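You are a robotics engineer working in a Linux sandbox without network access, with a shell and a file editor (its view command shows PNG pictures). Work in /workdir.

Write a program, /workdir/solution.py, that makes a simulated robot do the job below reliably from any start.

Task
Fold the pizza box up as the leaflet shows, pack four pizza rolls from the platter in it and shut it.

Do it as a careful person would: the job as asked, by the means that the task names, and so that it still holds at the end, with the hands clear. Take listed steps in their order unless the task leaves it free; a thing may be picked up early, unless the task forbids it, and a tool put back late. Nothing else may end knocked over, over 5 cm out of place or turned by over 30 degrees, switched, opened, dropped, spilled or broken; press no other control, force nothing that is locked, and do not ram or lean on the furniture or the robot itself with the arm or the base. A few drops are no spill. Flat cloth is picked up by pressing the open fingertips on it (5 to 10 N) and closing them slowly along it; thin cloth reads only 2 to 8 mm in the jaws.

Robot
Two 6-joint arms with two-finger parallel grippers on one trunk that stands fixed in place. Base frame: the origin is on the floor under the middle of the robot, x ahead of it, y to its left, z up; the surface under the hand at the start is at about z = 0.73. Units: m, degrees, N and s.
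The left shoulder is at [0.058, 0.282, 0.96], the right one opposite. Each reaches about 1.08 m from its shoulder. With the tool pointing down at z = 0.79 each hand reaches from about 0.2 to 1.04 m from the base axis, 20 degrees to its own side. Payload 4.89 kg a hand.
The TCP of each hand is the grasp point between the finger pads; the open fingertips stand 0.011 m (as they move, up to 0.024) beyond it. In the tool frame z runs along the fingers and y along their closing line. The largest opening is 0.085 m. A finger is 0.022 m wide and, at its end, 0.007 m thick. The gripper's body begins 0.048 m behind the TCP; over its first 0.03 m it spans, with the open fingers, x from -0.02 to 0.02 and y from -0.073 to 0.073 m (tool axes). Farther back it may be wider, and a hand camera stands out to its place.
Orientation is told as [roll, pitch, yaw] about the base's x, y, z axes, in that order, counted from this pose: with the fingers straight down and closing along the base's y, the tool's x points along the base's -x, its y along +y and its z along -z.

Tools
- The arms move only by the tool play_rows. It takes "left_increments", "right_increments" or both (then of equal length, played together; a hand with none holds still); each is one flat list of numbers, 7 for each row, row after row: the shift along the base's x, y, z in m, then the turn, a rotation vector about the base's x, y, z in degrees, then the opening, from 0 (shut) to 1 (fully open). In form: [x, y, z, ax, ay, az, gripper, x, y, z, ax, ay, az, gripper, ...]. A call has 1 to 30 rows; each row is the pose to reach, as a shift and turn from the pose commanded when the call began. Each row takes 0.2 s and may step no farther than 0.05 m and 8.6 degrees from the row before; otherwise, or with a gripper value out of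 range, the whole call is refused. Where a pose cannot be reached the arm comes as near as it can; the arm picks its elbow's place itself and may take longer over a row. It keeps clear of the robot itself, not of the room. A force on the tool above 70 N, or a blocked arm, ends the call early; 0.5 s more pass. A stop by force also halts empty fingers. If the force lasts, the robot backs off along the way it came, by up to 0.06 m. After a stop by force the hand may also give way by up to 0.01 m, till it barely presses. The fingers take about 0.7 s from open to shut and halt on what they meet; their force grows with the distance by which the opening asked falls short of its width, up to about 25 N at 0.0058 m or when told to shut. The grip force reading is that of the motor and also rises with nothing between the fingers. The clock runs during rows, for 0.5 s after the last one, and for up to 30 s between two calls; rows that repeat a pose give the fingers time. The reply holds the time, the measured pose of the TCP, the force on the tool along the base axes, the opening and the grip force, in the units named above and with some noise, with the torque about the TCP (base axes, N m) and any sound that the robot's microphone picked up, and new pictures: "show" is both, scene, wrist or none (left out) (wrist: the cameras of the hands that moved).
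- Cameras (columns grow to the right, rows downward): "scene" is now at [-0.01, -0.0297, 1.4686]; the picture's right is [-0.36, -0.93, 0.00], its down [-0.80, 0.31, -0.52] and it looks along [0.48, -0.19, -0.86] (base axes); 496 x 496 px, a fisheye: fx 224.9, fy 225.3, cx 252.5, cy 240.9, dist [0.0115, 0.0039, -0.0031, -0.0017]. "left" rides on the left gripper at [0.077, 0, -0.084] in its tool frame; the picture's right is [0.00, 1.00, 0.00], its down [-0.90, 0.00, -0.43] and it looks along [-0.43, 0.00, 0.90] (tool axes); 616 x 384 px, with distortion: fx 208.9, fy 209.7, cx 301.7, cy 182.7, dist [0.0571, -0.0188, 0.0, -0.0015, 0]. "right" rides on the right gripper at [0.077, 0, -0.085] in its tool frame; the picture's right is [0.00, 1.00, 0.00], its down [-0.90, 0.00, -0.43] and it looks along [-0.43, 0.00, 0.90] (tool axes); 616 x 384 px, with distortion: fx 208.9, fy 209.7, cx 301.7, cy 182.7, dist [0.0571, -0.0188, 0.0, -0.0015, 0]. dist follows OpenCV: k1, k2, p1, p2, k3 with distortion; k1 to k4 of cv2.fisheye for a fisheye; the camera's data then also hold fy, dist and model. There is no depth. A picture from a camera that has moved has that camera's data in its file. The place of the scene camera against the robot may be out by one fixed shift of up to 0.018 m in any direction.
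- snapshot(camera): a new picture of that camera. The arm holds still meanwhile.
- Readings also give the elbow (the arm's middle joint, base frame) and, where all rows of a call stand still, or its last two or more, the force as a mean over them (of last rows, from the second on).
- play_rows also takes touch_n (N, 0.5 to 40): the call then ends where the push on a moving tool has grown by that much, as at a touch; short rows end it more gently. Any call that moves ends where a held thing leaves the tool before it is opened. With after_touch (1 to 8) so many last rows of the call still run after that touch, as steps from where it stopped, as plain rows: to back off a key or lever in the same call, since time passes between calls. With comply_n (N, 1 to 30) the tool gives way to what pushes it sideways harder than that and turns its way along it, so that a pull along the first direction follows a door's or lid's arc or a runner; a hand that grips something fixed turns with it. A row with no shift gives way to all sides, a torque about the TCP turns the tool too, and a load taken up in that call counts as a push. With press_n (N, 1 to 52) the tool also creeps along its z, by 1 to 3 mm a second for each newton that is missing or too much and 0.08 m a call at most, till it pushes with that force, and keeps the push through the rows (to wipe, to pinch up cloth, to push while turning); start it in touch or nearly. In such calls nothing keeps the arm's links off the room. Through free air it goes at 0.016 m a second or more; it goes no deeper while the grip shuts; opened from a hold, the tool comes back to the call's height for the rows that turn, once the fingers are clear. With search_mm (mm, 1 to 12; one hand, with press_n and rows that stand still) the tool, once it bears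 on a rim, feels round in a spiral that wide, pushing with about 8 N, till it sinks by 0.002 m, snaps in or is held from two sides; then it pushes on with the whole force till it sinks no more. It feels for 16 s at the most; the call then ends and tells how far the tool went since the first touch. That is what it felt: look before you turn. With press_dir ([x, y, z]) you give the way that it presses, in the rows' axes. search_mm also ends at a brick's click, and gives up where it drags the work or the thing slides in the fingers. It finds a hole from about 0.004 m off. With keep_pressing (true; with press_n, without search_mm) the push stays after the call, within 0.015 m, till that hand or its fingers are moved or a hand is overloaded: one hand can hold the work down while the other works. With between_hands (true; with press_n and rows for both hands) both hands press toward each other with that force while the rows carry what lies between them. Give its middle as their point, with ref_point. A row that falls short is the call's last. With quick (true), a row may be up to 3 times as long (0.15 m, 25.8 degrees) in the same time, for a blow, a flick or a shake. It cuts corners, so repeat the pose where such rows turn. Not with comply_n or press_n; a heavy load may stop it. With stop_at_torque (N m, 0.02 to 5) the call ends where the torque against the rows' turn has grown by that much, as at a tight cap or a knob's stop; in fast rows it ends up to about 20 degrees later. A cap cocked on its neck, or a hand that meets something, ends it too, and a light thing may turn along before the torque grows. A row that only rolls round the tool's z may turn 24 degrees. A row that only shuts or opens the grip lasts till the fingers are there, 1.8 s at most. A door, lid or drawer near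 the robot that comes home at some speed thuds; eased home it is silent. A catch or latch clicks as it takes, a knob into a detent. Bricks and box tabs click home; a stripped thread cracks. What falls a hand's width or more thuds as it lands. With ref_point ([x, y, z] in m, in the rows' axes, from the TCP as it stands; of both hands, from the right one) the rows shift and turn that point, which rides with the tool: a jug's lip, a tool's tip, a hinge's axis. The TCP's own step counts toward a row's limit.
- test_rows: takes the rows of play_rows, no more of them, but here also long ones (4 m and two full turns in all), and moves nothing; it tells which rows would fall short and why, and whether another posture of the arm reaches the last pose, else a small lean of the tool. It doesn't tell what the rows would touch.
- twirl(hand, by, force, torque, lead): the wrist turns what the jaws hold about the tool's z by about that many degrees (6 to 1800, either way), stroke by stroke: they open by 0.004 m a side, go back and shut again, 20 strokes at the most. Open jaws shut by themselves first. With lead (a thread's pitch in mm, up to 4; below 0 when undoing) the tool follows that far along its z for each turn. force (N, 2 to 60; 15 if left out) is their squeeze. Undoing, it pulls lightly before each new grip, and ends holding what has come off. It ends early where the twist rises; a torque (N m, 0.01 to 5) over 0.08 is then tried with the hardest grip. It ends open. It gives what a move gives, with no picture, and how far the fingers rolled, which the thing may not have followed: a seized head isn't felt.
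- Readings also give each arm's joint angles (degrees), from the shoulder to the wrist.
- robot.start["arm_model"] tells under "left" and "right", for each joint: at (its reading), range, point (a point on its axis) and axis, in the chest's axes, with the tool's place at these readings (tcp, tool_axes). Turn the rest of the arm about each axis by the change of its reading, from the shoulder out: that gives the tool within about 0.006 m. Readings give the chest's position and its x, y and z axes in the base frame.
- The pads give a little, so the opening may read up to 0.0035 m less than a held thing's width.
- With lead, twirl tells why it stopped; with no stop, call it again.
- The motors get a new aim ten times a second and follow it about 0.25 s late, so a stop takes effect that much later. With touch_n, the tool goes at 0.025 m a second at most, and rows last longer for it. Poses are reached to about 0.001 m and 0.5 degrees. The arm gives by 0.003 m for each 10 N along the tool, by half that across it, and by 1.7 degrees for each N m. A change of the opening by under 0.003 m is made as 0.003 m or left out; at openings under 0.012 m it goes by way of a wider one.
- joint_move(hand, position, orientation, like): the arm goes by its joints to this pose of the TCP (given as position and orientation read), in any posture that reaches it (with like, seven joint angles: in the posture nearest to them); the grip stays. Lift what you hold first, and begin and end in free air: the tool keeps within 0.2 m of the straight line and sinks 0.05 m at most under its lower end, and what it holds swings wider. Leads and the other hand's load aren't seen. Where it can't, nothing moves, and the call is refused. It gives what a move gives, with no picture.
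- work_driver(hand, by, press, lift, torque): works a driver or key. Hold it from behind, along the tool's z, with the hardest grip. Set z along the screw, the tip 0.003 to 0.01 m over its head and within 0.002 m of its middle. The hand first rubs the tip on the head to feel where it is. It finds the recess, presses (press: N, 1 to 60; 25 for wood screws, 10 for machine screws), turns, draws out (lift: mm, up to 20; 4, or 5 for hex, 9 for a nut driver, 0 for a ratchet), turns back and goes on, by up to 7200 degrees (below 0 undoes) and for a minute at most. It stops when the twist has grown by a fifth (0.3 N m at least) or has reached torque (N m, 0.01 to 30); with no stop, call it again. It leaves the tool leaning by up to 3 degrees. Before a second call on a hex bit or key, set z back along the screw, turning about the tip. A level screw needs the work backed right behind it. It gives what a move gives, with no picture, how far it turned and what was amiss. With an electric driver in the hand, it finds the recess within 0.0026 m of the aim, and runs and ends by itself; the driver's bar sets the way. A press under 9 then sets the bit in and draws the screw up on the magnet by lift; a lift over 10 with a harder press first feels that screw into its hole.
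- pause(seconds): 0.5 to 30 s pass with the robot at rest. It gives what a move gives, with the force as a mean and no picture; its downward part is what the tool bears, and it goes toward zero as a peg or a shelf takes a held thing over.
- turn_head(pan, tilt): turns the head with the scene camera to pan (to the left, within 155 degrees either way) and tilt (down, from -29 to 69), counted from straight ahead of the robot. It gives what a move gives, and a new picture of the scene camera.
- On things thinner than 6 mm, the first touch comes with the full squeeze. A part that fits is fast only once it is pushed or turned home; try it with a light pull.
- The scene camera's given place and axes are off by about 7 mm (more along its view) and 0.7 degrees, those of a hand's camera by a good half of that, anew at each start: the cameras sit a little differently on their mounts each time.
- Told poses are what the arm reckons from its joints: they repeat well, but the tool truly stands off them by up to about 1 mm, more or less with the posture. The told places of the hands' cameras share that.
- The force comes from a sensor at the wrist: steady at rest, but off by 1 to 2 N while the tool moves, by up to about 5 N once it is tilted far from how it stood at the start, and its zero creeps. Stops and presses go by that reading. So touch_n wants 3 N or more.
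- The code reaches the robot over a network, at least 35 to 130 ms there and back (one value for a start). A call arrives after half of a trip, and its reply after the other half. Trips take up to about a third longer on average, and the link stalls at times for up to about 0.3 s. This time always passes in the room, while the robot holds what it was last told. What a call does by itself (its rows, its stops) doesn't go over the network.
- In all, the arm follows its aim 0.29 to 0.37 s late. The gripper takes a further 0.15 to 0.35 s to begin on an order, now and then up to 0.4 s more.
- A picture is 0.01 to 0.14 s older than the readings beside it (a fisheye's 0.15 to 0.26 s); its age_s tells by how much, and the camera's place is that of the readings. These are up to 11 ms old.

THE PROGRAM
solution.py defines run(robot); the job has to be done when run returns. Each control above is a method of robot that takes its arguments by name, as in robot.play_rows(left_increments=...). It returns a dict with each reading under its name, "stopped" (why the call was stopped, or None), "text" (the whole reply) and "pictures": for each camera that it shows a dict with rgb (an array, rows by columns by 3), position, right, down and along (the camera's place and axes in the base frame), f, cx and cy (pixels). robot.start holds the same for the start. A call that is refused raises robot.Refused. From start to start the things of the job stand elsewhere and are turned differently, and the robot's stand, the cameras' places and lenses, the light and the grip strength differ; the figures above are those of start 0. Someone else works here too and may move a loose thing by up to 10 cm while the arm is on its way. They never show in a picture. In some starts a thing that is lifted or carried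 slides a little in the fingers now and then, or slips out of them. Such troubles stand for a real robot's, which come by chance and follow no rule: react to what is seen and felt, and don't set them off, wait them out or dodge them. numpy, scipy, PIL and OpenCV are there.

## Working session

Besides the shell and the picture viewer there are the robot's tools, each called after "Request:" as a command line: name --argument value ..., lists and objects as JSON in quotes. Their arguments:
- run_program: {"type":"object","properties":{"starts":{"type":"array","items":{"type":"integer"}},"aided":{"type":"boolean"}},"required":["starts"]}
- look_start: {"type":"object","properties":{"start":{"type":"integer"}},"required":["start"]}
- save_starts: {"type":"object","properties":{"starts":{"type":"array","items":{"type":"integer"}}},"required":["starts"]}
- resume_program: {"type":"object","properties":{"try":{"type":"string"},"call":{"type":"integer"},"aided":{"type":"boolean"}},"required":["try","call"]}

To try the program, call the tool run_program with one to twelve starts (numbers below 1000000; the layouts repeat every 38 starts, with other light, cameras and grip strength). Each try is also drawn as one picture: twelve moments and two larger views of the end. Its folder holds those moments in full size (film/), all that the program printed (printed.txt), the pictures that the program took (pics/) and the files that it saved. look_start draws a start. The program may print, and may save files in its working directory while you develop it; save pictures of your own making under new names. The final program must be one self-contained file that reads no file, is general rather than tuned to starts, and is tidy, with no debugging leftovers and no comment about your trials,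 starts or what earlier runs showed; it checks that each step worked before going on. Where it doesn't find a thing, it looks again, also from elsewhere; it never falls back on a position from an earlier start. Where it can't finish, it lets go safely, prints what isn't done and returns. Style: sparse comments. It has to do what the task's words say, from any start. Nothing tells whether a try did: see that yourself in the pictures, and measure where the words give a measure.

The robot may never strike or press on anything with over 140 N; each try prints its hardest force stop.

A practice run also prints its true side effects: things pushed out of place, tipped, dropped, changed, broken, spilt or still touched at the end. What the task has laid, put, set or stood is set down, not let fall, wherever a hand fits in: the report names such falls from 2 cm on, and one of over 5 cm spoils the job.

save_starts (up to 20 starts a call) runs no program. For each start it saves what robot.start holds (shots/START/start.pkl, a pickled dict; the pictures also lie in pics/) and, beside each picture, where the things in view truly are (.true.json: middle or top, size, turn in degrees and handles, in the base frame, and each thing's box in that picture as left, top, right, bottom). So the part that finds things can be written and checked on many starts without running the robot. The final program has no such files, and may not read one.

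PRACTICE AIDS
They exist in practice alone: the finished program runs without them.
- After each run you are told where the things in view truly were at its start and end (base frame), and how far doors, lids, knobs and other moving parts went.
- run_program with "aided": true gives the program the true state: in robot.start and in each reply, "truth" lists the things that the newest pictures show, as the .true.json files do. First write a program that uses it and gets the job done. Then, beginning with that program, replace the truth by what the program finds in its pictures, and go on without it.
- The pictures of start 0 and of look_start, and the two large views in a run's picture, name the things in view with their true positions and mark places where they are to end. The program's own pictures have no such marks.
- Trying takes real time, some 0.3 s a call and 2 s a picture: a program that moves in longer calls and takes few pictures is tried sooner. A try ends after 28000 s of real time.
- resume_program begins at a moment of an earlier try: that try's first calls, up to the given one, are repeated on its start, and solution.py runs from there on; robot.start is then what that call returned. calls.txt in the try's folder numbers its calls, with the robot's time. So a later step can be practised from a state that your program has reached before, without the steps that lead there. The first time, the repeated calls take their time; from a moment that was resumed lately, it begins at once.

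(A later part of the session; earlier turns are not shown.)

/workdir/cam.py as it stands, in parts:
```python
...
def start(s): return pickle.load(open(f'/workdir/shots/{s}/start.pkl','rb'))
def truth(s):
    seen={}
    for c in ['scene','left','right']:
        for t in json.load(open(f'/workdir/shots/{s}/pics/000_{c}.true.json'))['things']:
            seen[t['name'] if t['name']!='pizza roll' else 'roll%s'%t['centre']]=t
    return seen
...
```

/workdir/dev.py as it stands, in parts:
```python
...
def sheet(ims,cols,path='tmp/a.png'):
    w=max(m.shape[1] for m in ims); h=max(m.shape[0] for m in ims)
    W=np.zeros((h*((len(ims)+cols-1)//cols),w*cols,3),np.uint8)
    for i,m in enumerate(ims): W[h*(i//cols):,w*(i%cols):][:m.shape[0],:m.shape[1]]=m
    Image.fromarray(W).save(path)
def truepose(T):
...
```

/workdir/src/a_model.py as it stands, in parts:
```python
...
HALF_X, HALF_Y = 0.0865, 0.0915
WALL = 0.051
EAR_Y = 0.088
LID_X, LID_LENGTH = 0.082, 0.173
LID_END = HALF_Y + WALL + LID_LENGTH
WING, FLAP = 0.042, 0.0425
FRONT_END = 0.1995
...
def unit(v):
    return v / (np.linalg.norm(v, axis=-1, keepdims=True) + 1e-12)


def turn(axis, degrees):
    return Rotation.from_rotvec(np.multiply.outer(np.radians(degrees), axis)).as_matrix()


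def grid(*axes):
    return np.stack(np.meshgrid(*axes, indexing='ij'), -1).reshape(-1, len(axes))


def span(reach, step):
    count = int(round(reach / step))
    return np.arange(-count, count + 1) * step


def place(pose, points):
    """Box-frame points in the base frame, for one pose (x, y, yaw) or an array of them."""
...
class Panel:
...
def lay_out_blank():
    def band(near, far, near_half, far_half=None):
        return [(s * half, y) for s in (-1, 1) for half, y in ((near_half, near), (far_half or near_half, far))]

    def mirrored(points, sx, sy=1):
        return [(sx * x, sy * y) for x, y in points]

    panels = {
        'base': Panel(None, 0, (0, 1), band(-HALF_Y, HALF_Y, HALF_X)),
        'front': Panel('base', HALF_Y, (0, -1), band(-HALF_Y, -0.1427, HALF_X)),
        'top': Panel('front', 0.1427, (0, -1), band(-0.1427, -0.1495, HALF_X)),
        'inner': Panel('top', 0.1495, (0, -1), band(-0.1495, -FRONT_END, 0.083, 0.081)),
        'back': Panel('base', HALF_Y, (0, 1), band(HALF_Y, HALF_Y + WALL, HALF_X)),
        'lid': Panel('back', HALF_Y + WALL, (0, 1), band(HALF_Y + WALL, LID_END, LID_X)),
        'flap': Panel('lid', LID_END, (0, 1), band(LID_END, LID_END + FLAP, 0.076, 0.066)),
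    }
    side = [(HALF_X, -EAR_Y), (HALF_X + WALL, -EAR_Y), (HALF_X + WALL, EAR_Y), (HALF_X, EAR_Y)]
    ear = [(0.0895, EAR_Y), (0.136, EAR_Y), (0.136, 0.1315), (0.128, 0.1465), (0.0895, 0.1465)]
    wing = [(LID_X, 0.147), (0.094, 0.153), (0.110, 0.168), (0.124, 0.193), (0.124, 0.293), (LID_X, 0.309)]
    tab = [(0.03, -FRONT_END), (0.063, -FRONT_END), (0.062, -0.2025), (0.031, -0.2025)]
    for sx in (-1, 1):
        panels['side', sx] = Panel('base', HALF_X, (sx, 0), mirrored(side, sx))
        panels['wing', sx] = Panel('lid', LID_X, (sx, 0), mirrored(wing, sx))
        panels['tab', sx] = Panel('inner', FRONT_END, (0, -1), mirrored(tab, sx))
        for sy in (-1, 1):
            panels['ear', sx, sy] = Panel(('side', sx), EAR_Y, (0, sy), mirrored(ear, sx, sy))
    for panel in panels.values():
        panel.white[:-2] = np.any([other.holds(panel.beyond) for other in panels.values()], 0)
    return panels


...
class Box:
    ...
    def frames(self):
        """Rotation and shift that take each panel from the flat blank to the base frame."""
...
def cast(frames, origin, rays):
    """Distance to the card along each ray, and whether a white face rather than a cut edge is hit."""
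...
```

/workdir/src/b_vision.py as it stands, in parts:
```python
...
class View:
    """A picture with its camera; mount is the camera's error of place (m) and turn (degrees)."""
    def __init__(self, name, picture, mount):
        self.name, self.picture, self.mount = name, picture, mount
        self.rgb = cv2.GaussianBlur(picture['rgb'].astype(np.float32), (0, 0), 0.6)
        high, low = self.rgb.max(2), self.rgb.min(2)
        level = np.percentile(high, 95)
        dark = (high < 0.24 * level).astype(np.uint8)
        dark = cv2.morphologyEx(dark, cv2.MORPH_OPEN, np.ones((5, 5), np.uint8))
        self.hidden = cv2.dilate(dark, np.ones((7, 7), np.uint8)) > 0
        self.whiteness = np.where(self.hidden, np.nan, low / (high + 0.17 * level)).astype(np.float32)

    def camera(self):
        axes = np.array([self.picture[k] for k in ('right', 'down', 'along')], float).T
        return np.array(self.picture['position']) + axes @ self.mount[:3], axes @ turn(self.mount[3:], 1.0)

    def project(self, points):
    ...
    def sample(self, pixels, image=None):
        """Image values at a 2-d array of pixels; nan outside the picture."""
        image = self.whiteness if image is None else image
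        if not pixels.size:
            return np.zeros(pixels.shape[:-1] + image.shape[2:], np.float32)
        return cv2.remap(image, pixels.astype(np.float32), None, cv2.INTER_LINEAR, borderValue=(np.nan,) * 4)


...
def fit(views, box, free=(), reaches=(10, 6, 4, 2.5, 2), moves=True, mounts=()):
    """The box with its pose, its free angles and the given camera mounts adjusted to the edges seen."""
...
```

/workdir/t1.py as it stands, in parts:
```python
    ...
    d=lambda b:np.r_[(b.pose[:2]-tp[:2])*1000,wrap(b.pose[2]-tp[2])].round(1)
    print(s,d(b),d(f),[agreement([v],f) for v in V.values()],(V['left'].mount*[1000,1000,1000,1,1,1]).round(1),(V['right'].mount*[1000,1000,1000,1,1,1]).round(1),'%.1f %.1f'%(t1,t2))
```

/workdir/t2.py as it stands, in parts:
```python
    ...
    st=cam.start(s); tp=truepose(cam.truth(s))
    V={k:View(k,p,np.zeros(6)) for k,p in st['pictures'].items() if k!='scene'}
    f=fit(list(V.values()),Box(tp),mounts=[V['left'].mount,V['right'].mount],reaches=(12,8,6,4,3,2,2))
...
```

View /workdir/tmp/a.png

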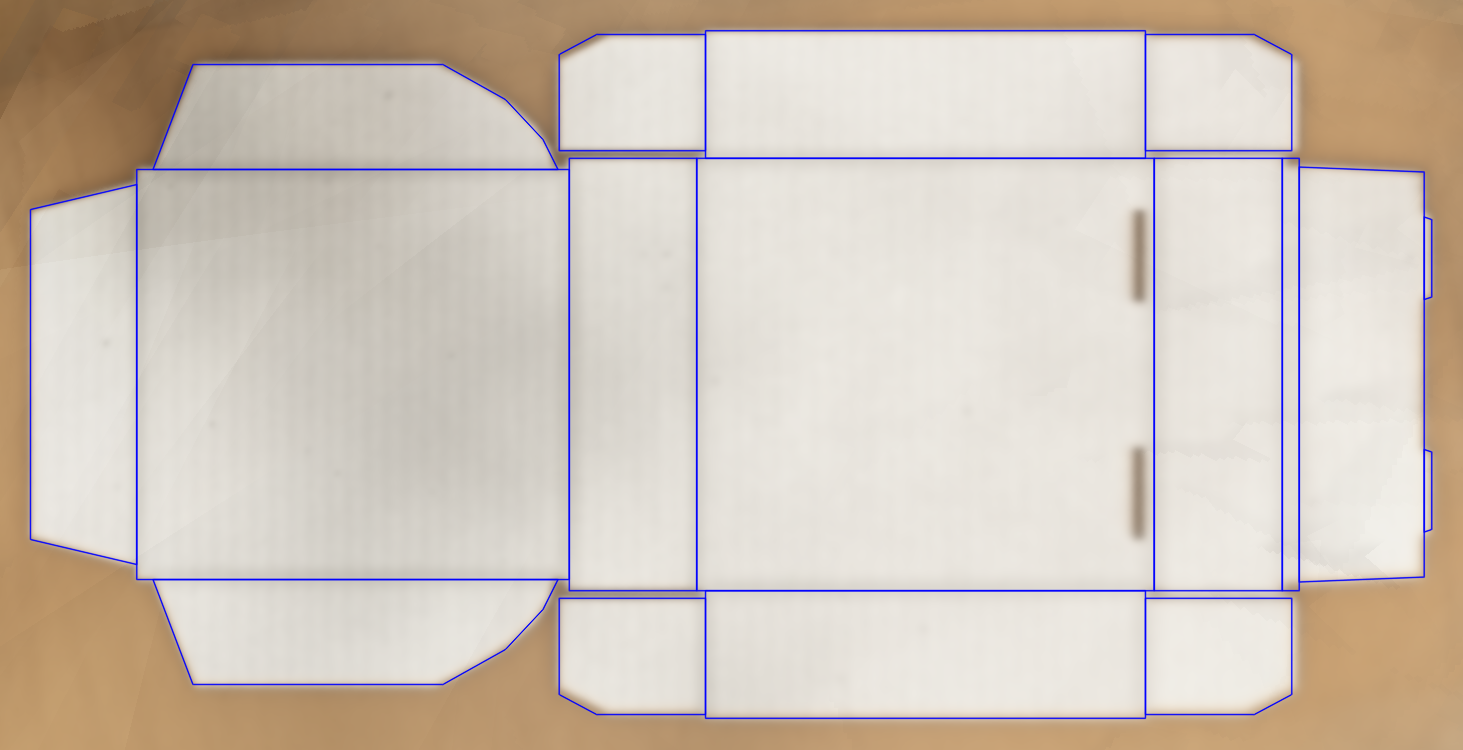

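```bash
cd /workdir && python3 - <<'E'
s=open('src/a_model.py').read()
s=s.replace("band(-0.1427, -0.1495, HALF_X))","band(-0.1427, -0.1495, 0.084))").replace("band(-0.1495, -FRONT_END, 0.083, 0.081)","band(-0.1495, -FRONT_END, 0.084, 0.081)")
s=s.replace("band(HALF_Y, HALF_Y + WALL, HALF_X))","band(HALF_Y, HALF_Y + WALL, 0.086))").replace("0.076, 0.066","0.077, 0.066")
s=s.replace("WING, FLAP = 0.042, 0.0425","WING, FLAP = 0.043, 0.0425")
s=s.replace("""    ear = [(0.0895, EAR_Y), (0.136, EAR_Y), (0.136, 0.1315), (0.128, 0.1465), (0.0895, 0.1465)]
    wing = [(LID_X, 0.147), (0.094, 0.153), (0.110, 0.168), (0.124, 0.193), (0.124, 0.293), (LID_X, 0.309)]
""","""    wing = [(LID_X, 0.147), (0.093, 0.152), (0.106, 0.163), (0.116, 0.177), (0.125, 0.196), (0.125, 0.292),
            (LID_X, 0.309)]
""")
s=s.replace("""        for sy in (-1, 1):
            panels['ear'""","""        for sy, end in ((-1, 0.149), (1, 0.1468)):
            ear = [(0.09, EAR_Y), (0.1357, EAR_Y), (0.1357, end - 0.017), (0.126, end), (0.09, end)]
            panels['ear'""")
open('src/a_model.py','w').write(s)
E
for r in 018 019 020 024 026 030 032; do echo "== $r"; cut -c1-200 runs/${r}_start25/printed.txt | grep -v '^$' | head -34; done; cat runs/030_start25/calls.txt | tail -3 | cut -c1-200
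```

```text
== 018
#1 look t114 L(614.8 20.6 840.7) F(0.0 -0.2 -0.5) g70.4 R(598.3 -144.3 736.3) F(-3.0 -0.5 34.2) g53.2 box(617 -116 731 yaw145 tilt0) LBE=88 RBE=87 RFE=86 LS=78 RS=79 LFE=86
#3 in t121 L(-0.1 -171.8 2.6) F(0.3 -10.9 0.8) g52.0 R(-0.9 34.3 6.3) F(3.0 2.6 34.5) g53.2
#4 lifted15 t123 L(-0.5 -170.3 17.4) F(1.4 -10.4 0.6) g52.0 R(-1.0 34.5 6.3) F(2.8 3.0 34.7) g53.2 box(-0 0 1 yaw-0 tilt0) IW=5 WT=6 FW=2
#5 lifted30 t124 L(-0.6 -165.9 32.4) F(-0.8 -10.9 2.3) g52.0 R(-0.9 34.6 6.3) F(2.6 4.0 34.7) g53.2 box(-0 0 1 yaw-0 tilt0) IW=12 WT=12 FW=3
#6 lifted45 t126 L(-0.3 -157.9 44.4) F(1.3 -9.0 3.3) g51.6 R(-1.0 34.7 6.3) F(2.5 3.7 34.3) g53.2 box(-0 0 1 yaw-0 tilt0) IW=17 WT=26
#7 lifted60 t128 L(-0.4 -148.8 54.9) F(1.4 -8.9 6.0) g51.6 R(-1.0 34.7 6.3) F(2.3 4.0 34.5) g53.2 box(-0 0 1 yaw-0 tilt0) IW=19 WT=39
#8 released t130 L(0.0 -180.6 16.9) F(-0.4 -0.1 -0.3) g50.4 R(-1.0 34.6 6.3) F(2.8 3.5 34.7) g53.2 box(-0 0 1 yaw-0 tilt0) IW=5 WT=15
#9 over70 t132 L(-0.1 -135.1 44.8) F(-0.7 -2.7 0.1) g50.8 R(-1.0 34.6 6.3) F(2.5 3.1 34.9) g53.2 box(-0 0 1 yaw-0 tilt0) IW=15 WT=36 FW=12
#10 over100 t135 L(-0.3 -116.6 45.2) F(0.1 -4.4 1.4) g51.2 R(-1.0 34.6 6.3) F(2.5 2.9 34.6) g53.2 box(-0 0 1 yaw-0 tilt0) IW=17 WT=69 FW=10
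#11 over130 t137 L(-0.4 -99.6 37.6) F(-0.5 -3.4 1.1) g50.8 R(-1.0 34.6 6.3) F(2.6 3.3 34.0) g53.2 box(-0 0 1 yaw-0 tilt0) IW=14 FW=8 WT=110
#12 over160 t139 L(-0.3 -87.6 23.1) F(-0.7 -3.9 2.4) g50.8 R(-1.0 34.6 6.3) F(2.3 3.5 34.4) g53.2 box(-0 0 1 yaw-0 tilt0) IW=14 WT=145
== 019
#1 look t139 L(667.6 -43.8 753.2) F(2.8 2.8 2.4) g50.8 R(598.2 -144.6 736.4) F(-3.9 -1.5 34.4) g53.2 box(617 -116 731 yaw145 tilt0) IW=14 WT=145 RFE=94 LFE=94 LBE=88 RBE=87 LS=78 RS=79
#3 back t144 L(0.3 -132.6 33.9) F(-0.0 0.4 -0.2) g50.4 R(-0.8 34.2 6.4) F(2.8 2.8 34.3) g53.2 box(0 0 1 yaw-0 tilt0) IW=6 WT=83 RFE=86 LFE=86 LS=78 RS=79
#4 pinched t148 L(-0.0 -143.8 33.4) F(-1.1 2.3 0.6) g2.8 R(-0.8 34.2 6.4) F(2.6 3.0 34.3) g53.2 box(-1 -0 1 yaw-0 tilt0) IW=6 WT=83 RFE=86 LFE=86 LS=78 RS=79
#5 45 t150 L(0.1 -119.7 68.8) F(0.3 -0.3 -3.8) g2.8 R(-0.9 34.0 6.4) F(3.2 3.2 35.2) g53.2 box(-1 -0 1 yaw-0 tilt0) IW=3 WT=56 FW=46 RFE=86 LFE=86 LS=78 RS=79
#6 90 t153 L(0.2 -83.3 83.5) F(-2.2 -2.6 -6.5) g2.8 R(-0.9 34.0 6.4) F(2.7 2.5 34.7) g53.2 box(-1 -0 2 yaw-0 tilt0) WT=16 FW=90 RFE=91 LFE=92 LS=78 RS=79
#8 rel t159 L(0.5 -108.8 78.9) F(0.2 1.3 0.3) g85.2 R(-0.9 34.0 6.4) F(2.6 2.3 34.1) g53.2 box(-1 -0 1 yaw-0 tilt0) IW=4 WT=46 FW=48 RFE=86 LFE=86 LS=78 RS=79
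#9 up t161 L(0.1 -108.9 128.6) F(0.2 1.1 0.1) g85.2 R(-0.8 33.9 6.4) F(2.5 2.2 34.1) g53.2 box(-1 -0 1 yaw-0 tilt0) IW=4 WT=46 LS=78 RS=79 FW=48 RFE=86 LFE=86
== 020
#1 look t161 L(679.5 -26.5 858.6) F(-0.8 -0.8 0.1) g85.2 R(598.5 -144.3 736.4) F(-3.3 -0.4 34.1) g53.2 box(618 -116 731 yaw145 tilt0) IW=4 LBE=88 RBE=87 WT=46 LS=78 RS=79 FW=48 RFE=86 LFE=86
#3 50 t166 L(0.4 -75.7 65.5) F(0.1 -2.6 3.2) g47.2 R(-0.3 34.3 6.4) F(2.7 2.5 34.0) g53.2 box(-0 0 1 yaw-0 tilt0) WT=57 IW=6 FW=88 RFE=99 LFE=101 LS=78 RS=79
#4 90 t169 L(-0.4 -74.0 51.6) F(4.2 -8.2 16.6) g56.0 R(-0.3 34.4 6.4) F(2.2 3.0 33.6) g53.2 box(-0 0 1 yaw-0 tilt0) WT=59 IW=20 FW=93 LFE=110 RFE=110 LS=82 RS=82
#5 120 t171 L(-0.7 -69.9 46.1) F(8.3 6.2 34.7) g46.0 R(-0.1 34.4 6.5) F(2.1 2.1 32.2) g52.8 box(-0 0 1 yaw-0 tilt0) WT=31 IW=71 FW=92 LFE=105 RFE=105 LS=84 RS=84
#6 150 t174 L(-0.3 -80.5 17.5) F(-1.5 -1.5 3.1) g24.4 R(-0.4 34.3 6.4) F(2.6 3.0 34.2) g53.2 box(-0 0 1 yaw-0 tilt0) IW=71 WT=86 FW=90 RFE=91 LFE=91 LS=89 RS=89
#7 g0.018 t176 L(0.1 -83.3 16.5) F(-0.1 3.0 1.9) g20.4 R(-0.4 34.3 6.4) F(2.7 2.8 34.2) g53.2 box(-0 0 1 yaw-0 tilt0) IW=77 WT=87 FW=89 RFE=90 LFE=90 LS=89 RS=89
8.8
#8 g0.012 t178 L(0.2 -85.0 16.5) F(-0.8 6.3 2.3) g16.8 R(-0.5 34.1 6.4) F(3.0 2.5 34.0) g53.2 box(-0 0 1 yaw-0 tilt0) IW=90 WT=78 FW=89 RFE=90 LFE=90 LS=88 RS=88
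16.5
#9 g0 t180 L(-0.1 -88.6 17.0) F(-0.9 -0.8 3.6) g9.2 R(-0.5 34.1 6.4) F(2.7 2.1 33.7) g53.2 box(-0 0 1 yaw-0 tilt0) IW=108 WT=73 FW=90 RFE=90 LFE=90 LS=88 RS=88
36.9
   heard: click, click
#10 open t183 L(0.2 -88.4 20.4) F(-0.1 0.4 0.1) g49.6 R(-0.5 34.0 6.4) F(2.7 2.0 34.0) g53.2 box(-0 0 1 yaw-0 tilt0) IW=99 WT=80 FW=90 RFE=90 LFE=90 LS=89 RS=89
#11 up t184 L(0.2 -88.2 99.1) F(-0.1 0.5 -0.3) g49.6 R(-0.5 34.0 6.4) F(2.6 1.7 34.0) g53.2 box(-0 0 1 yaw-0 tilt0) WT=80 IW=99 FW=90 LS=89 RS=89 RFE=90 LFE=90
== 024
#1 look t254 L(646.8 -75.0 869.8) F(-0.4 -0.5 0.1) g49.6 R(434.2 -383.9 841.9) F(-0.2 0.0 0.1) g50.4 box(620 -115 732 yaw146 tilt0) WT=80 IW=98 FW=90 RFE=90 RS=89 LS=89 LW=52 RW=3 LBE=88
#4 in t264 L(-2.1 181.2 6.4) F(3.8 0.3 37.8) g52.8 R(97.3 241.2 2.6) F(11.6 1.7 0.5) g51.6
#5 lifted t268 L(-2.3 181.1 6.4) F(3.9 0.3 37.3) g52.8 R(87.0 241.0 42.5) F(8.1 3.3 1.7) g51.6 box(-0 0 2 yaw0 tilt0) RW=46 LBE=88 RBE=87 LW=52 FL=96 LS=89 RS=89 IW=98
#6 over t273 L(-2.3 181.1 6.4) F(4.0 0.0 37.4) g52.8 R(53.5 240.5 35.0) F(5.2 -0.3 3.1) g50.8 box(-0 0 2 yaw0 tilt0) RW=94 FL=96 LW=52
#8 rest t278 L(-2.4 181.0 6.4) F(4.2 0.4 37.7) g52.8 R(92.8 240.0 112.5) F(-0.1 0.1 -0.1) g50.4 box(-0 0 2 yaw0 tilt0) LW=52 RW=50 FL=96
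#11 look t281 L(0.4 -50.5 139.9) F(-0.3 0.1 -0.3) g49.6 R(91.9 239.6 112.4) F(0.6 -0.1 0.2) g50.4 box(0 -1 2 yaw0 tilt0) WT=80 RW=50 IW=98 FW=90 RFE=90 FL=96 RS=89 LS=89 RBE=87
#13 pinched t288 L(-0.8 -30.1 6.5) F(2.4 0.7 21.7) g51.2 R(0.3 313.1 23.4) F(0.2 1.2 0.1) g2.8 box(0 -0 1 yaw-0 tilt0) FL=96 RW=50 LW=52
#14 60 t292 L(-1.0 -30.1 6.5) F(2.3 0.9 21.8) g51.2 R(0.6 191.3 212.9) F(0.7 -0.1 -2.9) g2.8 box(-0 1 1 yaw-0 tilt0) FL=64 LID=9
#15 rel t296 L(-1.0 -30.1 6.5) F(2.0 0.9 21.8) g51.2 R(0.9 262.1 148.5) F(-0.3 0.2 -0.2) g50.0 box(-0 1 1 yaw-0 tilt0) FL=90 LID=-2
#17 rel t298 L(0.5 -29.9 96.1) F(-0.4 -0.4 -0.4) g49.6 R(0.1 262.0 207.6) F(0.1 0.6 -0.6) g50.0 box(-0 1 1 yaw-0 tilt0) FL=90 BW=11 LID=-2
== 026
#1 look t298 L(636.4 -89.0 826.0) F(0.5 0.1 -0.4) g49.6 R(473.9 -331.5 937.7) F(-0.4 -0.4 -0.6) g50.0 box(620 -115 731 yaw146 tilt0) WT=81 IW=98 FW=90 RS=89 LS=89 RBE=87 LBE=88 FL=90 BW=11 LID=-2
#3 press t301 L(-1.0 -39.5 8.3) F(4.5 2.3 20.0) g50.8 R(1.4 262.2 208.2) F(0.1 0.3 -0.5) g50.0
t: 301.2
left_position: [0.6485, -0.0739, 0.7562]
left_orientation: [0.0, -29.7, -123.9]
left_wrist_force: [-5.0, 0.6, 20.0]
left_mean force: [-3.34, 0.27, 14.12]
left_still pressing with: 20
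left_wrist_torque: [0.29, -0.02, -0.06]
left_finger_gap: 0.0508
left_finger_force: 4.1
left_joint angles: [2
#4 at t305 L(-1.0 -39.5 8.3) F(2.2 3.7 19.6) g50.8 R(0.8 270.1 49.1) F(0.6 -0.2 0.7) g84.8 box(0 -0 1 yaw-0 tilt0) FL=90 LID=-2 RW=50
#5 60 t309 L(-1.0 -39.6 8.3) F(2.2 3.5 19.2) g50.8 R(0.3 161.0 208.4) F(1.5 0.1 0.4) g85.2 box(0 -0 1 yaw-0 tilt0) FL=90 LID=10 RW=50 LW=52
#6 90 t312 L(-1.0 -39.6 8.3) F(1.9 3.2 19.5) g50.8 R(0.6 57.9 230.3) F(1.5 0.1 0.9) g85.2 box(0 -0 1 yaw-0 tilt0) FL=90 LID=10 RW=50 LW=52
#7 130 t315 L(-1.1 -39.7 8.3) F(1.8 3.5 19.6) g50.8 R(0.6 -40.0 194.2) F(1.2 0.1 1.9) g85.2 box(0 -0 1 yaw-0 tilt0) FL=90 LID=39 BW=90 RW=50 LW=52
#9 rest t322 L(-1.1 -39.7 8.3) F(2.2 3.0 19.6) g50.8 R(0.3 209.4 176.5) F(0.7 -0.9 0.9) g84.8 box(-0 -1 1 yaw-0 tilt0) FL=90 LID=18 RW=50 LW=52
#12 rest t326 L(-0.0 -39.8 99.5) F(-0.3 -0.4 -0.6) g49.6 R(0.9 256.9 274.4) F(0.7 -0.4 0.9) g84.8 box(0 -0 1 yaw-0 tilt0) FL=90 BW=41
== 030
#1 look t350 L(628.1 -162.6 832.4) F(-0.7 0.2 -0.1) g60.0 R(476.6 -327.3 1004.5) F(-0.4 0.7 1.3) g84.8 box(620 -114 731 yaw146 tilt0) FL=90 LBE=88 LS=89 BW=41 LW=52 RBE=87 LID=18 WT=81 IW=98 RS=89
0.048 2.8
#3 placed t358 L(33.5 -29.6 11.2) F(0.6 0.4 0.7) g48.0 R(0.9 257.1 274.5) F(0.7 -0.6 0.6) g84.8
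#5 look t361 L(33.1 -30.7 101.3) F(0.4 0.1 0.1) g59.6 R(0.9 257.1 274.4) F(0.6 -0.6 0.9) g84.8 box(0 0 1 yaw-0 tilt0) WT=81 FL=90 RS=89 RFE=90 IW=98 FW=90 RBE=87 LS=89 LBE=88 BW=41
#6 block t363 L(0.3 -104.1 15.0) F(-0.2 -0.9 -0.3) g49.6 R(1.2 257.2 274.5) F(0.7 -0.2 0.7) g84.8 box(0 0 1 yaw-0 tilt0) FW=90 IW=98 WT=81 RFE=90 FL=90 RS=89 LS=89 LID=18 RBE=87 LBE=88
#8 55 t372 L(0.5 -104.1 15.3) F(-0.1 -0.7 -0.3) g49.6 R(-92.3 21.2 160.2) F(1.5 -0.7 1.0) g50.0 box(-0 -0 1 yaw-0 tilt0) LW=52 FL=90 LID=31 BW=89 RW=50
#9 unblock t373 L(-0.2 -120.1 95.0) F(0.3 -0.5 -0.7) g49.6 R(-92.2 21.2 160.3) F(1.5 -1.0 1.1) g50.0 box(-0 -0 1 yaw-0 tilt0) LW=52 FL=90 LID=31 RW=50
#10 left t377 L(92.2 20.5 159.9) F(0.3 0.6 1.9) g50.0 R(-92.4 21.2 160.3) F(1.7 -1.1 0.8) g50.0 box(-0 -0 1 yaw-0 tilt0) RW=50 LW=52 FL=90 LID=31 BW=90
#11 wings t379 L(62.6 21.4 160.1) F(6.7 0.5 1.6) g50.8 R(-62.7 21.4 160.6) F(-4.8 -1.4 0.9) g50.8 box(-2 -1 1 yaw-0 tilt0) RW=78 LW=89 FL=90 LID=31 BW=89
#12 40 t382 L(62.3 -17.5 134.7) F(5.2 0.8 2.1) g50.4 R(-62.2 -17.6 135.0) F(-2.9 -1.4 1.4) g50.4 box(1 -13 1 yaw-0 tilt0) RW=85 LW=86 LID=46 FL=90 BW=90
#13 20 t385 L(61.9 -42.7 91.2) F(2.2 0.1 2.5) g50.0 R(-61.7 -42.7 91.9) F(-1.6 -1.8 1.1) g50.4 box(1 -16 1 yaw-0 tilt0) RW=87 LW=87 LID=68 FL=90 BW=90
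#14 out t386 L(82.0 -42.9 90.7) F(-0.1 -0.9 1.1) g49.6 R(-81.6 -43.0 90.7) F(1.4 -0.7 0.4) g50.0 box(1 -16 1 yaw-0 tilt0) RW=87 LW=87 LID=68 FL=90 BW=90
#15 off t389 L(91.7 -22.2 147.2) F(-0.1 -1.1 0.9) g49.6 R(-91.9 -22.0 147.3) F(1.3 -1.3 0.0) g50.0 box(1 -16 1 yaw-0 tilt0) LW=87 RW=87 LID=68 FL=90 BW=90
== 032
#1 look t350 L(628.1 -162.6 832.4) F(-0.7 0.2 -0.1) g60.0 R(476.6 -327.3 1004.5) F(-0.4 0.7 1.3) g84.8 box(620 -114 731 yaw146 tilt0) FL=90 LBE=88 LS=89 BW=41 LW=52 RBE=87 LID=18 WT=81 IW=98 RS=89
0.048 2.8
#3 placed t358 L(33.2 -30.2 11.1) F(0.5 0.9 1.5) g48.0 R(1.0 257.3 274.5) F(0.8 -0.4 1.0) g84.8
#5 look t360 L(33.4 -30.1 102.0) F(-0.2 0.3 0.4) g59.6 R(1.1 257.3 274.4) F(0.7 -0.9 0.4) g84.8 box(0 0 1 yaw-0 tilt0) WT=81 FL=90 RS=89 IW=98 RFE=90 FW=90 RBE=87 LS=89 LBE=88 BW=41
#6 block t363 L(0.4 -104.2 14.8) F(-0.2 -0.5 -0.3) g49.6 R(1.2 257.4 274.5) F(1.0 -0.8 0.9) g84.8 box(0 0 1 yaw-0 tilt0) FW=90 IW=98 WT=81 RFE=90 FL=90 RS=89 LS=89 LID=18 RBE=87 LBE=88
#8 55 t371 L(0.5 -104.4 14.9) F(-0.4 -0.7 -0.2) g49.6 R(-91.5 13.2 160.2) F(1.8 -1.1 1.1) g50.0 box(-0 -0 1 yaw1 tilt0) LW=52 FL=90 LID=32 RW=50 BW=90
#9 unblock t373 L(0.5 -120.4 95.4) F(-0.2 -0.0 -0.5) g49.6 R(-91.5 13.1 160.2) F(1.5 -0.7 1.2) g50.0 box(-0 -0 1 yaw1 tilt0) LW=52 FL=90 LID=32 RW=50
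#10 left t376 L(92.4 12.7 160.0) F(0.6 0.7 1.6) g50.0 R(-91.7 13.3 160.2) F(1.7 -1.4 0.8) g50.0 box(0 -1 1 yaw1 tilt0) RW=50 LW=52 FL=90 LID=33 BW=90
#11 wings t378 L(62.6 12.9 160.3) F(6.1 0.1 2.6) g50.8 R(-63.3 13.4 160.6) F(-5.0 -2.3 0.9) g50.8 box(-3 -2 2 yaw-1 tilt0) RW=76 LW=89 FL=90 LID=33 BW=90
#12 40 t381 L(62.6 -10.2 144.0) F(7.2 5.1 18.1) g52.4 R(-63.6 -10.6 144.4) F(-2.5 5.8 20.8) g53.2 box(-2 -10 1 yaw-0 tilt0) RW=78 LW=87 FL=90 LID=41 BW=91
  STOP stopped in row 8 (left hand): the force on the tool passed its limit at 70 N (the readings
#15 20 t386 L(60.6 -30.5 119.1) F(5.2 1.8 10.7) g51.6 R(-70.5 -33.9 119.4) F(-0.1 1.5 4.6) g49.6 box(-6 -58 1 yaw2 tilt0) RW=73 LW=85 LID=41 FL=90 BW=91
#17 out t390 L(75.8 -30.9 106.2) F(-14.4 9.5 23.2) g54.4 R(-78.7 -36.0 107.8) F(12.5 9.1 38.5) g55.6 box(-6 -68 1 yaw2 tilt0) RW=51 LW=70 LID=42 FL=90 BW=91
#18 off t393 L(90.9 -15.2 148.8) F(0.3 -1.2 1.1) g50.4 R(-90.4 -16.9 148.2) F(1.1 -0.9 -0.1) g50.0 box(-2 -120 1 yaw1 tilt0) LW=52 RW=51 LID=27 FL=90 BW=70
#20 at t400 L(-1.5 -75.1 115.7) F(-0.4 1.8 3.3) g41.6 R(-29.0 199.3 200.6) F(0.4 0.1 0.1) g50.0 LID=60 FL=90 RW=27 LW=27 BW=91
#21 in t402 L(-1.0 -51.9 102.9) F(-0.2 0.7 2.4) g40.4 R(-29.0 199.3 200.6) F(0.2 0.4 0.3) g50.0 LID=63 FL=90 RW=22 BW=91 LW=22
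#22 down t404 L(-2.4 -57.0 86.2) F(-1.8 -0.4 3.7) g40.4 R(-29.0 199.3 200.6) F(0.2 0.6 0.0) g50.0 LID=74 RW=8 FL=90 BW=91 LW=8
#23 down t407 L(-2.5 -60.1 78.3) F(3.3 -0.7 18.2) g42.0 R(-28.7 199.5 200.9) F(0.3 0.2 0.5) g50.0 LID=75 RW=8 FL=90 BW=90 LW=8
#24 off t410 L(-0.9 -78.6 112.2) F(-0.2 0.3 0.1) g40.0 R(-29.0 199.3 200.5) F(0.9 -0.1 0.0) g50.0 LID=65 FL=90 RW=20 LW=20 BW=90
#26 press t415 L(-1.8 -55.9 69.2) F(0.1 -1.5 5.0) g60.0 R(-29.0 199.3 200.6) F(0.2 0.2 0.4) g50.0 LID=86 BW=82 RW=4 FL=90 LW=4
#27 press t417 L(-2.4 -56.3 62.9) F(0.1 -3.3 7.7) g60.4 R(-28.9 199.2 200.6) F(0.3 -0.1 0.0) g50.0 LID=91 BW=82 RW=-5 FL=90 LW=-5
#28 press t418 L(-2.6 -56.3 60.7) F(-0.6 -3.0 10.3) g60.4 R(-28.8 199.3 200.6) F(0.5 0.2 0.5) g50.0 LID=92 BW=82 RW=-8 LW=-8 FL=90
#29 press t420 L(-2.0 -56.4 58.4) F(-0.1 -3.5 12.1) g60.8 R(-28.9 199.3 200.7) F(0.3 -0.1 0.5) g50.0 LID=94 BW=82 RW=-14 LW=-14 FL=90
#30 off t422 L(-1.5 -54.9 151.2) F(0.1 0.3 0.3) g60.0 R(-28.9 199.3 200.5) F(0.4 -0.0 0.1) g50.0 box(-19 -92 1 yaw-9 tilt0) FL=90 LID=67 RW=4 LW=5 BW=65
#32 later t432 L(-1.5 -54.8 151.1) F(0.2 0.2 -0.1) g60.0 R(-29.0 199.2 200.5) F(0.6 -0.5 -0.1) g50.0 box(-19 -92 1 yaw-9 tilt0) FL=90 LID=67 RW=4 LW=5 BW=65 RS=89 LBE=88 WT=76 LS=89 IW=103 FW=90
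143 384.7 s play_rows
144 386.5 s play_rows
145 389.3 s play_rows
```

```bash
cd /workdir && cat > src/c_plan.py <<'E'

# ---------------------------------------------------------------- tool poses and reach

class Pose:
    """Place and axes of a TCP in the base frame, with the opening of the jaws."""

    def __init__(self, position, axes, gap):
        self.position, self.axes, self.gap = np.asarray(position, float), axes, gap

    def shifted(self, by):
        return Pose(self.position + by, self.axes, self.gap)

    def opened(self, gap):
        return Pose(self.position, self.axes, gap)

    def tip(self):
        return self.position + self.axes[:, 2] * finger_length(self.gap)


def finger_length(gap):
    """How far the fingertips stand beyond the TCP; they swing forward as the jaws shut."""
    return np.sqrt(0.0567 ** 2 - (gap / 2 - 0.0055) ** 2) - 0.0325


def tool(camera, toward=(0, 0), lean=0.0):
    """Axes of a tool that points down, its camera on the side given by an angle, its top leaning toward (x, y)."""
    return turn(np.cross(Z, [*toward, 0.0]), lean) @ turn(Z, camera) @ np.diag([1.0, -1.0, -1.0])


class Arm:
    """Kinematics of an elbow-up arm, enough to tell how comfortably it reaches a pose."""

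    def __init__(self, start, hand):
        model = start['arm_model'][hand]
        points, axes = np.array(model['point']), np.array(model['axis'])
        self.base = points[0] + start['chest position']
        self.offset = (points[0] - points[5]) @ axes[1]
        self.wrist = np.linalg.norm(points[6] - points[5]) / np.sqrt(2)
        self.hand = (model['tcp'] - points[5]) @ np.array(model['tool_axes'])[2]
        self.length = sum(np.linalg.norm(np.cross(points[j] - points[i], axes[1])) for i, j in ((1, 3), (3, 4)))

    def posture(self, position, axes):
        """Distance from shoulder to wrist, and the roll of the last joint."""
        along = axes[..., 2]
        centre = position - self.hand * along - self.base
        radius = np.maximum(np.hypot(centre[..., 0], centre[..., 1]), abs(self.offset))
        heading = np.arctan2(centre[..., 1], centre[..., 0]) + np.arcsin(self.offset / radius)
        ahead = np.stack([np.cos(heading), np.sin(heading), 0 * heading], -1)
        link = unit(np.cross(along, np.cross(Z, ahead)))
        wrist = centre - self.wrist * link
        roll = np.degrees(np.arctan2((link * axes[..., 1]).sum(-1), -(link * axes[..., 0]).sum(-1)))
        return np.hypot((wrist * ahead).sum(-1), wrist[..., 2]), roll

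    def margin(self, position, axes):
        stretch, roll = self.posture(position, axes)
        return np.minimum(np.minimum(self.length - 0.004 - stretch, stretch - 0.2), (170 - np.abs(roll)) / 300)


# ---------------------------------------------------------------- where to work

def is_wood(rgb, level):
    r, g, b = np.moveaxis(rgb, -1, 0)
    return (r > 0.25 * level) & (r - b > 0.2 * r) & (g - b > 0.33 * (r - b)) & (g - b < 0.9 * (r - b))


def is_blue(rgb, level):
    r, g, b = np.moveaxis(rgb, -1, 0)
    return (b > 0.22 * level) & (b - r > 0.25 * b) & (g > r)


def patches(mask, least):
    """The convex hulls of the sizeable patches of a mask."""
    mask = cv2.morphologyEx(mask.astype(np.uint8), cv2.MORPH_OPEN, np.ones((3, 3), np.uint8))
    contours = cv2.findContours(mask, cv2.RETR_EXTERNAL, cv2.CHAIN_APPROX_SIMPLE)[0]
    return [cv2.convexHull(c) for c in contours if cv2.contourArea(c) >= least]


class Ground:
    """Maps of the distance to the table's edge, to the platter and to the leaflet."""

    CELL, SIZE = 0.005, 300

    def __init__(self, views, box):
        self.corner = box.pose[:2] - self.CELL * self.SIZE / 2
        cells = grid(np.arange(self.SIZE), np.arange(self.SIZE)).reshape(self.SIZE, self.SIZE, 2)[..., ::-1]
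        points = np.dstack([self.corner + cells * self.CELL, np.full(cells.shape[:2], TABLE)])
        wood, blue, pale, card = np.zeros((4, self.SIZE, self.SIZE), bool)
        for view in views:
            pixels, origin = view.project(points), view.camera()[0]
            rgb = view.sample(pixels, view.rgb)
            wood |= is_wood(rgb, view.level)
            if view.name != 'scene':
                hit = np.isfinite(cast(box.frames(), origin, unit(points - origin).reshape(-1, 3))[0])
                hit = cv2.dilate(hit.reshape(wood.shape).astype(np.uint8), np.ones((5, 5), np.uint8)) > 0
                blue |= is_blue(rgb, view.level)
                pale |= (view.sample(pixels) > 0.55) & ~hit
                card |= hit
        middle = (self.SIZE / 2, self.SIZE / 2)
        tops = patches(wood | (card & self.footprint(box)), 400)
        table = self.filled([max(tops, key=lambda hull: cv2.pointPolygonTest(hull, middle, True))])
        inland = cv2.erode(table, np.ones((5, 5), np.uint8)) > 0
        platter = self.filled(sorted(patches(blue & inland, 100), key=cv2.contourArea)[-1:])
        leaflet = self.filled(patches(pale & ~wood & inland & (platter == 0), 100))
        self.table = self.distance(table) - self.distance(1 - table)
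        self.platter = self.distance(1 - platter) - self.distance(platter)
        self.leaflet = self.distance(1 - leaflet) - self.distance(leaflet)

    def footprint(self, box):
        corners = place(box.pose, PANELS['base'].corners)
        return self.filled([np.int32((corners[:, :2] - self.corner) / self.CELL)]) > 0

    def filled(self, hulls):
        mask = np.zeros((self.SIZE, self.SIZE), np.uint8)
        for hull in hulls:
            cv2.fillConvexPoly(mask, hull, 1)
        return mask

    def distance(self, mask):
        return np.minimum(cv2.distanceTransform(mask, cv2.DIST_L2, 5) * self.CELL, 1.0)

    def at(self, field, points):
        cells = np.clip(np.rint((points[..., :2] - self.corner) / self.CELL), 0, self.SIZE - 1).astype(int)
        return field[cells[..., 1], cells[..., 0]]


CAMERA_SIDE = {LEFT: -90, RIGHT: 90}
WORKING_POSES = [
    (LEFT, (0, -0.185, 0), tool(0, (0, -1), 25)),
    (LEFT, (0, -0.075, 0.06), tool(0, (0, -1), 40)),
    (LEFT, (-0.095, -0.12, 0.02), tool(-90, (0, -1), 5)),
    (LEFT, (0.095, -0.12, 0.02), tool(-90, (0, -1), 5)),
    (LEFT, (0, 0.18, 0), tool(-90, (0, -1), 20)),
    (LEFT, (0.1, -0.04, 0.1), tool(-90, (1, 0), 37)),
    (RIGHT, (-0.125, 0.045, 0.01), tool(90, (-1, 0), 30)),
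    (RIGHT, (0.125, 0.045, 0.01), tool(90, (1, 0), 30)),
    (RIGHT, (0.11, 0.245, 0.01), tool(90, (1, 0), 30)),
    (RIGHT, (0, 0.345, 0.01), tool(0, (0, 1), 30)),
    (RIGHT, (-0.1, -0.04, 0.1), tool(90, (-1, 0), 37)),
]
BORNE = np.array([(-0.1, -0.1, 0), (0.1, -0.1, 0), (-0.1, 0.1, 0), (0.1, 0.1, 0), (0, -0.19, 0),
                  (-0.07, 0.25, 0), (0.07, 0.25, 0), (0, 0.285, 0)])
BLANK_RIM = np.concatenate([PANELS[name].corners for name in ['inner', 'flap'] + EARS + WINGS]
                           + [[(sx * (HALF_X + WALL), y, 0) for sx in (-1, 1) for y in (-0.05, 0, 0.05)]])
FINGER_ROOM = np.array([(0, -0.235, 0), (-0.17, 0.045, 0), (0.17, 0.045, 0), (0, 0.39, 0)])
WRIST_ROOM = np.array([(-0.26, y, 0) for y in (-0.06, 0.045, 0.14, 0.25)] + [(-0.2, -0.2, 0), (0, -0.3, 0)])


def shortfall(values, wanted):
    return (np.maximum(0, wanted - values) ** 2).sum(-1)


def awkwardness(poses, ground, arms):
    """How badly each pose of the box lacks reach, table under it or room around it (m squared)."""
    yaws = turn(Z, poses[:, 2])
    margins = np.stack([arms[hand].margin(place(poses, np.array(tip) - 0.02 * axes[:, 2]), yaws @ axes)
                        for hand, tip, axes in WORKING_POSES], -1)
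    return (4 * shortfall(margins, 0.015) + 0.1 * shortfall(margins, 0.05)
            + shortfall(ground.at(ground.table, place(poses, BORNE)), 0.015)
            + 0.01 * shortfall(ground.at(ground.table, place(poses, BLANK_RIM)), 0.0)
            + 2 * shortfall(ground.at(ground.platter, place(poses, np.vstack([BLANK_RIM, FINGER_ROOM]))), 0.02)
            + shortfall(ground.at(ground.leaflet, place(poses, WRIST_ROOM)), 0.0)
            + 0.02 * shortfall(ground.at(ground.leaflet, place(poses, WRIST_ROOM)), 0.04))


def choose_workplace(box, ground, arms):
    """The best pose to which the box can be slid straight, and how much better it is than the present one."""
    poses = box.pose + grid(span(0.315, 0.015), span(0.315, 0.015), span(64, 4))
    effort = 2e-4 * (np.linalg.norm((poses - box.pose) * [1, 1, 0.004], axis=1))
    costs = awkwardness(poses, ground, arms) + effort
    obstacles = np.minimum(ground.platter, ground.leaflet)
    room = np.minimum(ground.at(obstacles, place(box.pose, BLANK_RIM)) - 0.004, 0.012)
    for best in np.argsort(costs):
        way = np.linspace(box.pose, poses[best], 12)
        if (ground.at(obstacles, place(way, BLANK_RIM)) >= room).all():
            return poses[best], awkwardness(box.pose[None], ground, arms)[0] - costs[best]

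E
sed -i 's/        level = np.percentile(high, 95)/        self.level = level = np.percentile(high, 95)/' src/b_vision.py
cat > t3.py <<'E'
from dev import *
import time,sys
ims=[]
for s in map(int,sys.argv[1:]):
    st=cam.start(s); T=cam.truth(s); tp=truepose(T)
    arms={h:Arm(st,h) for h in (LEFT,RIGHT)}
    if not ims:
        for h in arms:
            a=arms[h]; print(vars(a), a.posture(np.array(st[h+'_position']),tool(180)),st[h+'_joint angles'])
    V={k:View(k,p,np.zeros(6)) for k,p in st['pictures'].items()}
    f=fit([V['left'],V['right']],Box(tp),mounts=[V['left'].mount,V['right'].mount])
    t=time.time(); g=Ground(V.values(),f); t1=time.time()-t
    p,gain=choose_workplace(f,g,arms)
    m=[arms[h].margin(place(p,np.array(tip)-.02*ax[:,2]),turn(Z,p[2])@ax) for h,tip,ax in WORKING_POSES]
    print(s,f.pose.round(3),p.round(3),'gain %.1f cost %.1f'%(gain**.5*1000,awkwardness(p[None],g,arms)[0]**.5*1000),np.int32(np.array(m)*1000),np.int32(g.at(g.table,place(p,BORNE))*1000),int(g.at(g.leaflet,place(p,WRIST_ROOM)).min()*1000),'%.1f %.1f'%(t1,time.time()-t))
    im=np.zeros((300,300,3),np.uint8); im[g.table>0]=(160,120,60); im[g.platter<0]=(0,80,255); im[g.leaflet<0]=(200,200,255)
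    for pose,c in ((f.pose,(255,255,255)),(p,(0,255,0))):
        for q in PANELS.values(): cv2.polylines(im,[np.int32((place(pose,q.corners)[:,:2]-g.corner)/g.CELL)],True,c)
    l=T.get('pizza box leaflet')
    if l: cv2.polylines(im,[np.int32((place((*l['centre'][:2],l['yaw']),[(-.21,-.097,0),(.21,-.097,0),(.21,.097,0),(-.21,.097,0)])[:,:2]-g.corner)/g.CELL)],True,(255,0,0))
    for a in arms.values(): cv2.circle(im,tuple(np.int32((a.base[:2]-g.corner)/g.CELL).tolist()),5,(255,255,0),-1)
    im=np.ascontiguousarray(im.transpose(1,0,2)[::-1,::-1]); cv2.putText(im,str(s),(3,15),0,.5,(255,255,0)); ims.append(im)
sheet(ims,6)
E
python3 t3.py 0 1 2 4 5 9 11 12 13 14 18 22 24 25 31 32 33 34
```

```text
{'base': array([0.06  , 0.42  , 0.9601]), 'offset': np.float64(0.13405039999999996), 'wrist': np.float64(0.10000562484180575), 'hand': np.float64(0.24205084999999996), 'length': np.float64(0.8170914967908586)} (np.float64(0.47589002936837715), np.float64(-0.8914082170625514)) [0.9, 4.4, 0.0, 108.9, 113.3, 90.0, 0.9]
{'base': array([ 0.06  , -0.42  ,  0.9601]), 'offset': np.float64(-0.13397010999999998), 'wrist': np.float64(0.09997127087318637), 'hand': np.float64(0.24200717), 'length': np.float64(0.8170669241578555)} (np.float64(0.52968991216428), np.float64(7.83584797224817)) [7.9, 9.2, 0.0, 99.3, 108.4, 90.0, 7.9]
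0 [  0.67   -0.097 121.641] [  0.64   -0.082 149.641] gain 298.8 cost 38.6 [152 157  72 226 135 209 115 230  31  21  40] [307 116 327 131 177 206 164 150] -31 0.2 0.9
1 [  0.492   0.331 171.952] [  0.537   0.061 167.952] gain 456.1 cost 13.4 [228 229 258 143 285  47  97 223  30  54  24] [413 218 212 189 323  61  54  21] 10 0.1 0.7
2 [  0.793  -0.134 118.195] [  0.673  -0.149 150.195] gain 590.5 cost 21.3 [101 103  10 202  62 270  91 201  17  80  21] [336 142 336 148 211 185 146 136] 5 0.1 0.7
4 [  0.705  -0.097 124.116] [  0.645  -0.067 152.116] gain 257.0 cost 8.9 [165 169  81 230 139 203  98 235  40  44  24] [385 189 419 225 269 274 207 211] 81 0.1 0.8
5 [   0.491    0.239 -170.568] [   0.491   -0.031 -118.568] gain 331.7 cost 5.5 [ 39 100 144 219 209 197  72  56  44  46  72] [260 122 247  59 139 164  35  88] 35 0.2 0.7
9 [  0.701  -0.063 170.931] [  0.626  -0.048 154.931] gain 201.6 cost 8.9 [204 207 115 237 162 177 101 227  32  44  28] [301 105 332 156 183 181 132 125] 65 0.1 0.7
11 [  0.685  -0.249 142.424] [  0.595  -0.204 186.424] gain 208.0 cost 30.6 [288 283 148 274  20 246  89   7   9 276  54] [192  59 339 206  59 318 210 238] -10 0.1 0.8
12 [   0.43     0.251 -168.706] [   0.505   -0.049 -120.706] gain 384.7 cost 2.9 [ 57 120 170 236 184 184  73  55  43  47  74] [207  94 257  65  74 190  51 112] 30 0.1 0.7
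13 [  0.628  -0.303 122.705] [  0.658  -0.183 146.705] gain 459.9 cost 72.2 [ 83  87  -4 187  51 267 122 180  -9  49  51] [308 115 343 143 193 294 192 242] 5 0.1 0.8
14 [ 0.646 -0.135 95.913] [  0.586   0.015 159.913] gain 392.5 cost 8.8 [285 287 193 227 229 105 102 237  40  36  27] [234  56 328 130 101 269 180 206] 35 0.1 0.7
18 [  0.639  -0.17  106.551] [  0.654  -0.08  150.551] gain 465.5 cost 9.0 [144 149  63 228 125 218  97 237  42  42  23] [269 100 350 153 142 318 186 258] 35 0.1 0.7
22 [   0.556    0.328 -178.906] [   0.496    0.013 -114.906] gain 565.8 cost 20.0 [ 11  72 115 192 237 221  38  86  52  12  40] [188  97 276  74  75 215  73 138] 31 0.1 1.0
24 [  0.409   0.334 179.442] [  0.469   0.109 183.442] gain 358.4 cost 31.2 [ 69  80 207  30 263   9  76 181  11 121  10] [310 110 199 125 199  49  40  10] -6 0.2 1.0
25 [  0.646  -0.138 144.013] [  0.631  -0.093 152.013] gain 55.5 cost 16.7 [170 173  81 239 130 210 118 206  11  34  45] [301 141 390 193 167 252 206 199] 10 0.2 0.8
31 [ 0.673 -0.242 95.87 ] [  0.643  -0.092 151.87 ] gain 721.0 cost 10.4 [158 162  70 237 122 219 107 215  21  45  34] [215  61 285  89  79 266 125 196] 54 0.2 0.7
32 [  0.418   0.348 180.055] [  0.598   0.123 116.055] gain 378.0 cost 7.5 [ 94 119 101  57 123  29 248  73 234  39 155] [220 399 130 225 350  89 110 114] 26 0.1 0.7
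33 [   0.549    0.278 -168.498] [   0.579    0.218 -228.498] gain 498.2 cost 3.6 [176 199 116  70 150  40 146  61 243  52  53] [355 325 220 192 457 134 113 139] 24 0.2 0.7
34 [   0.59     0.253 -159.962] [   0.515   -0.047 -123.962] gain 584.8 cost 0.5 [ 54 120 181 231 177 197  62  56  54  54  61] [235  74 246  52 102 196  57 119] 56 0.2 0.7
```

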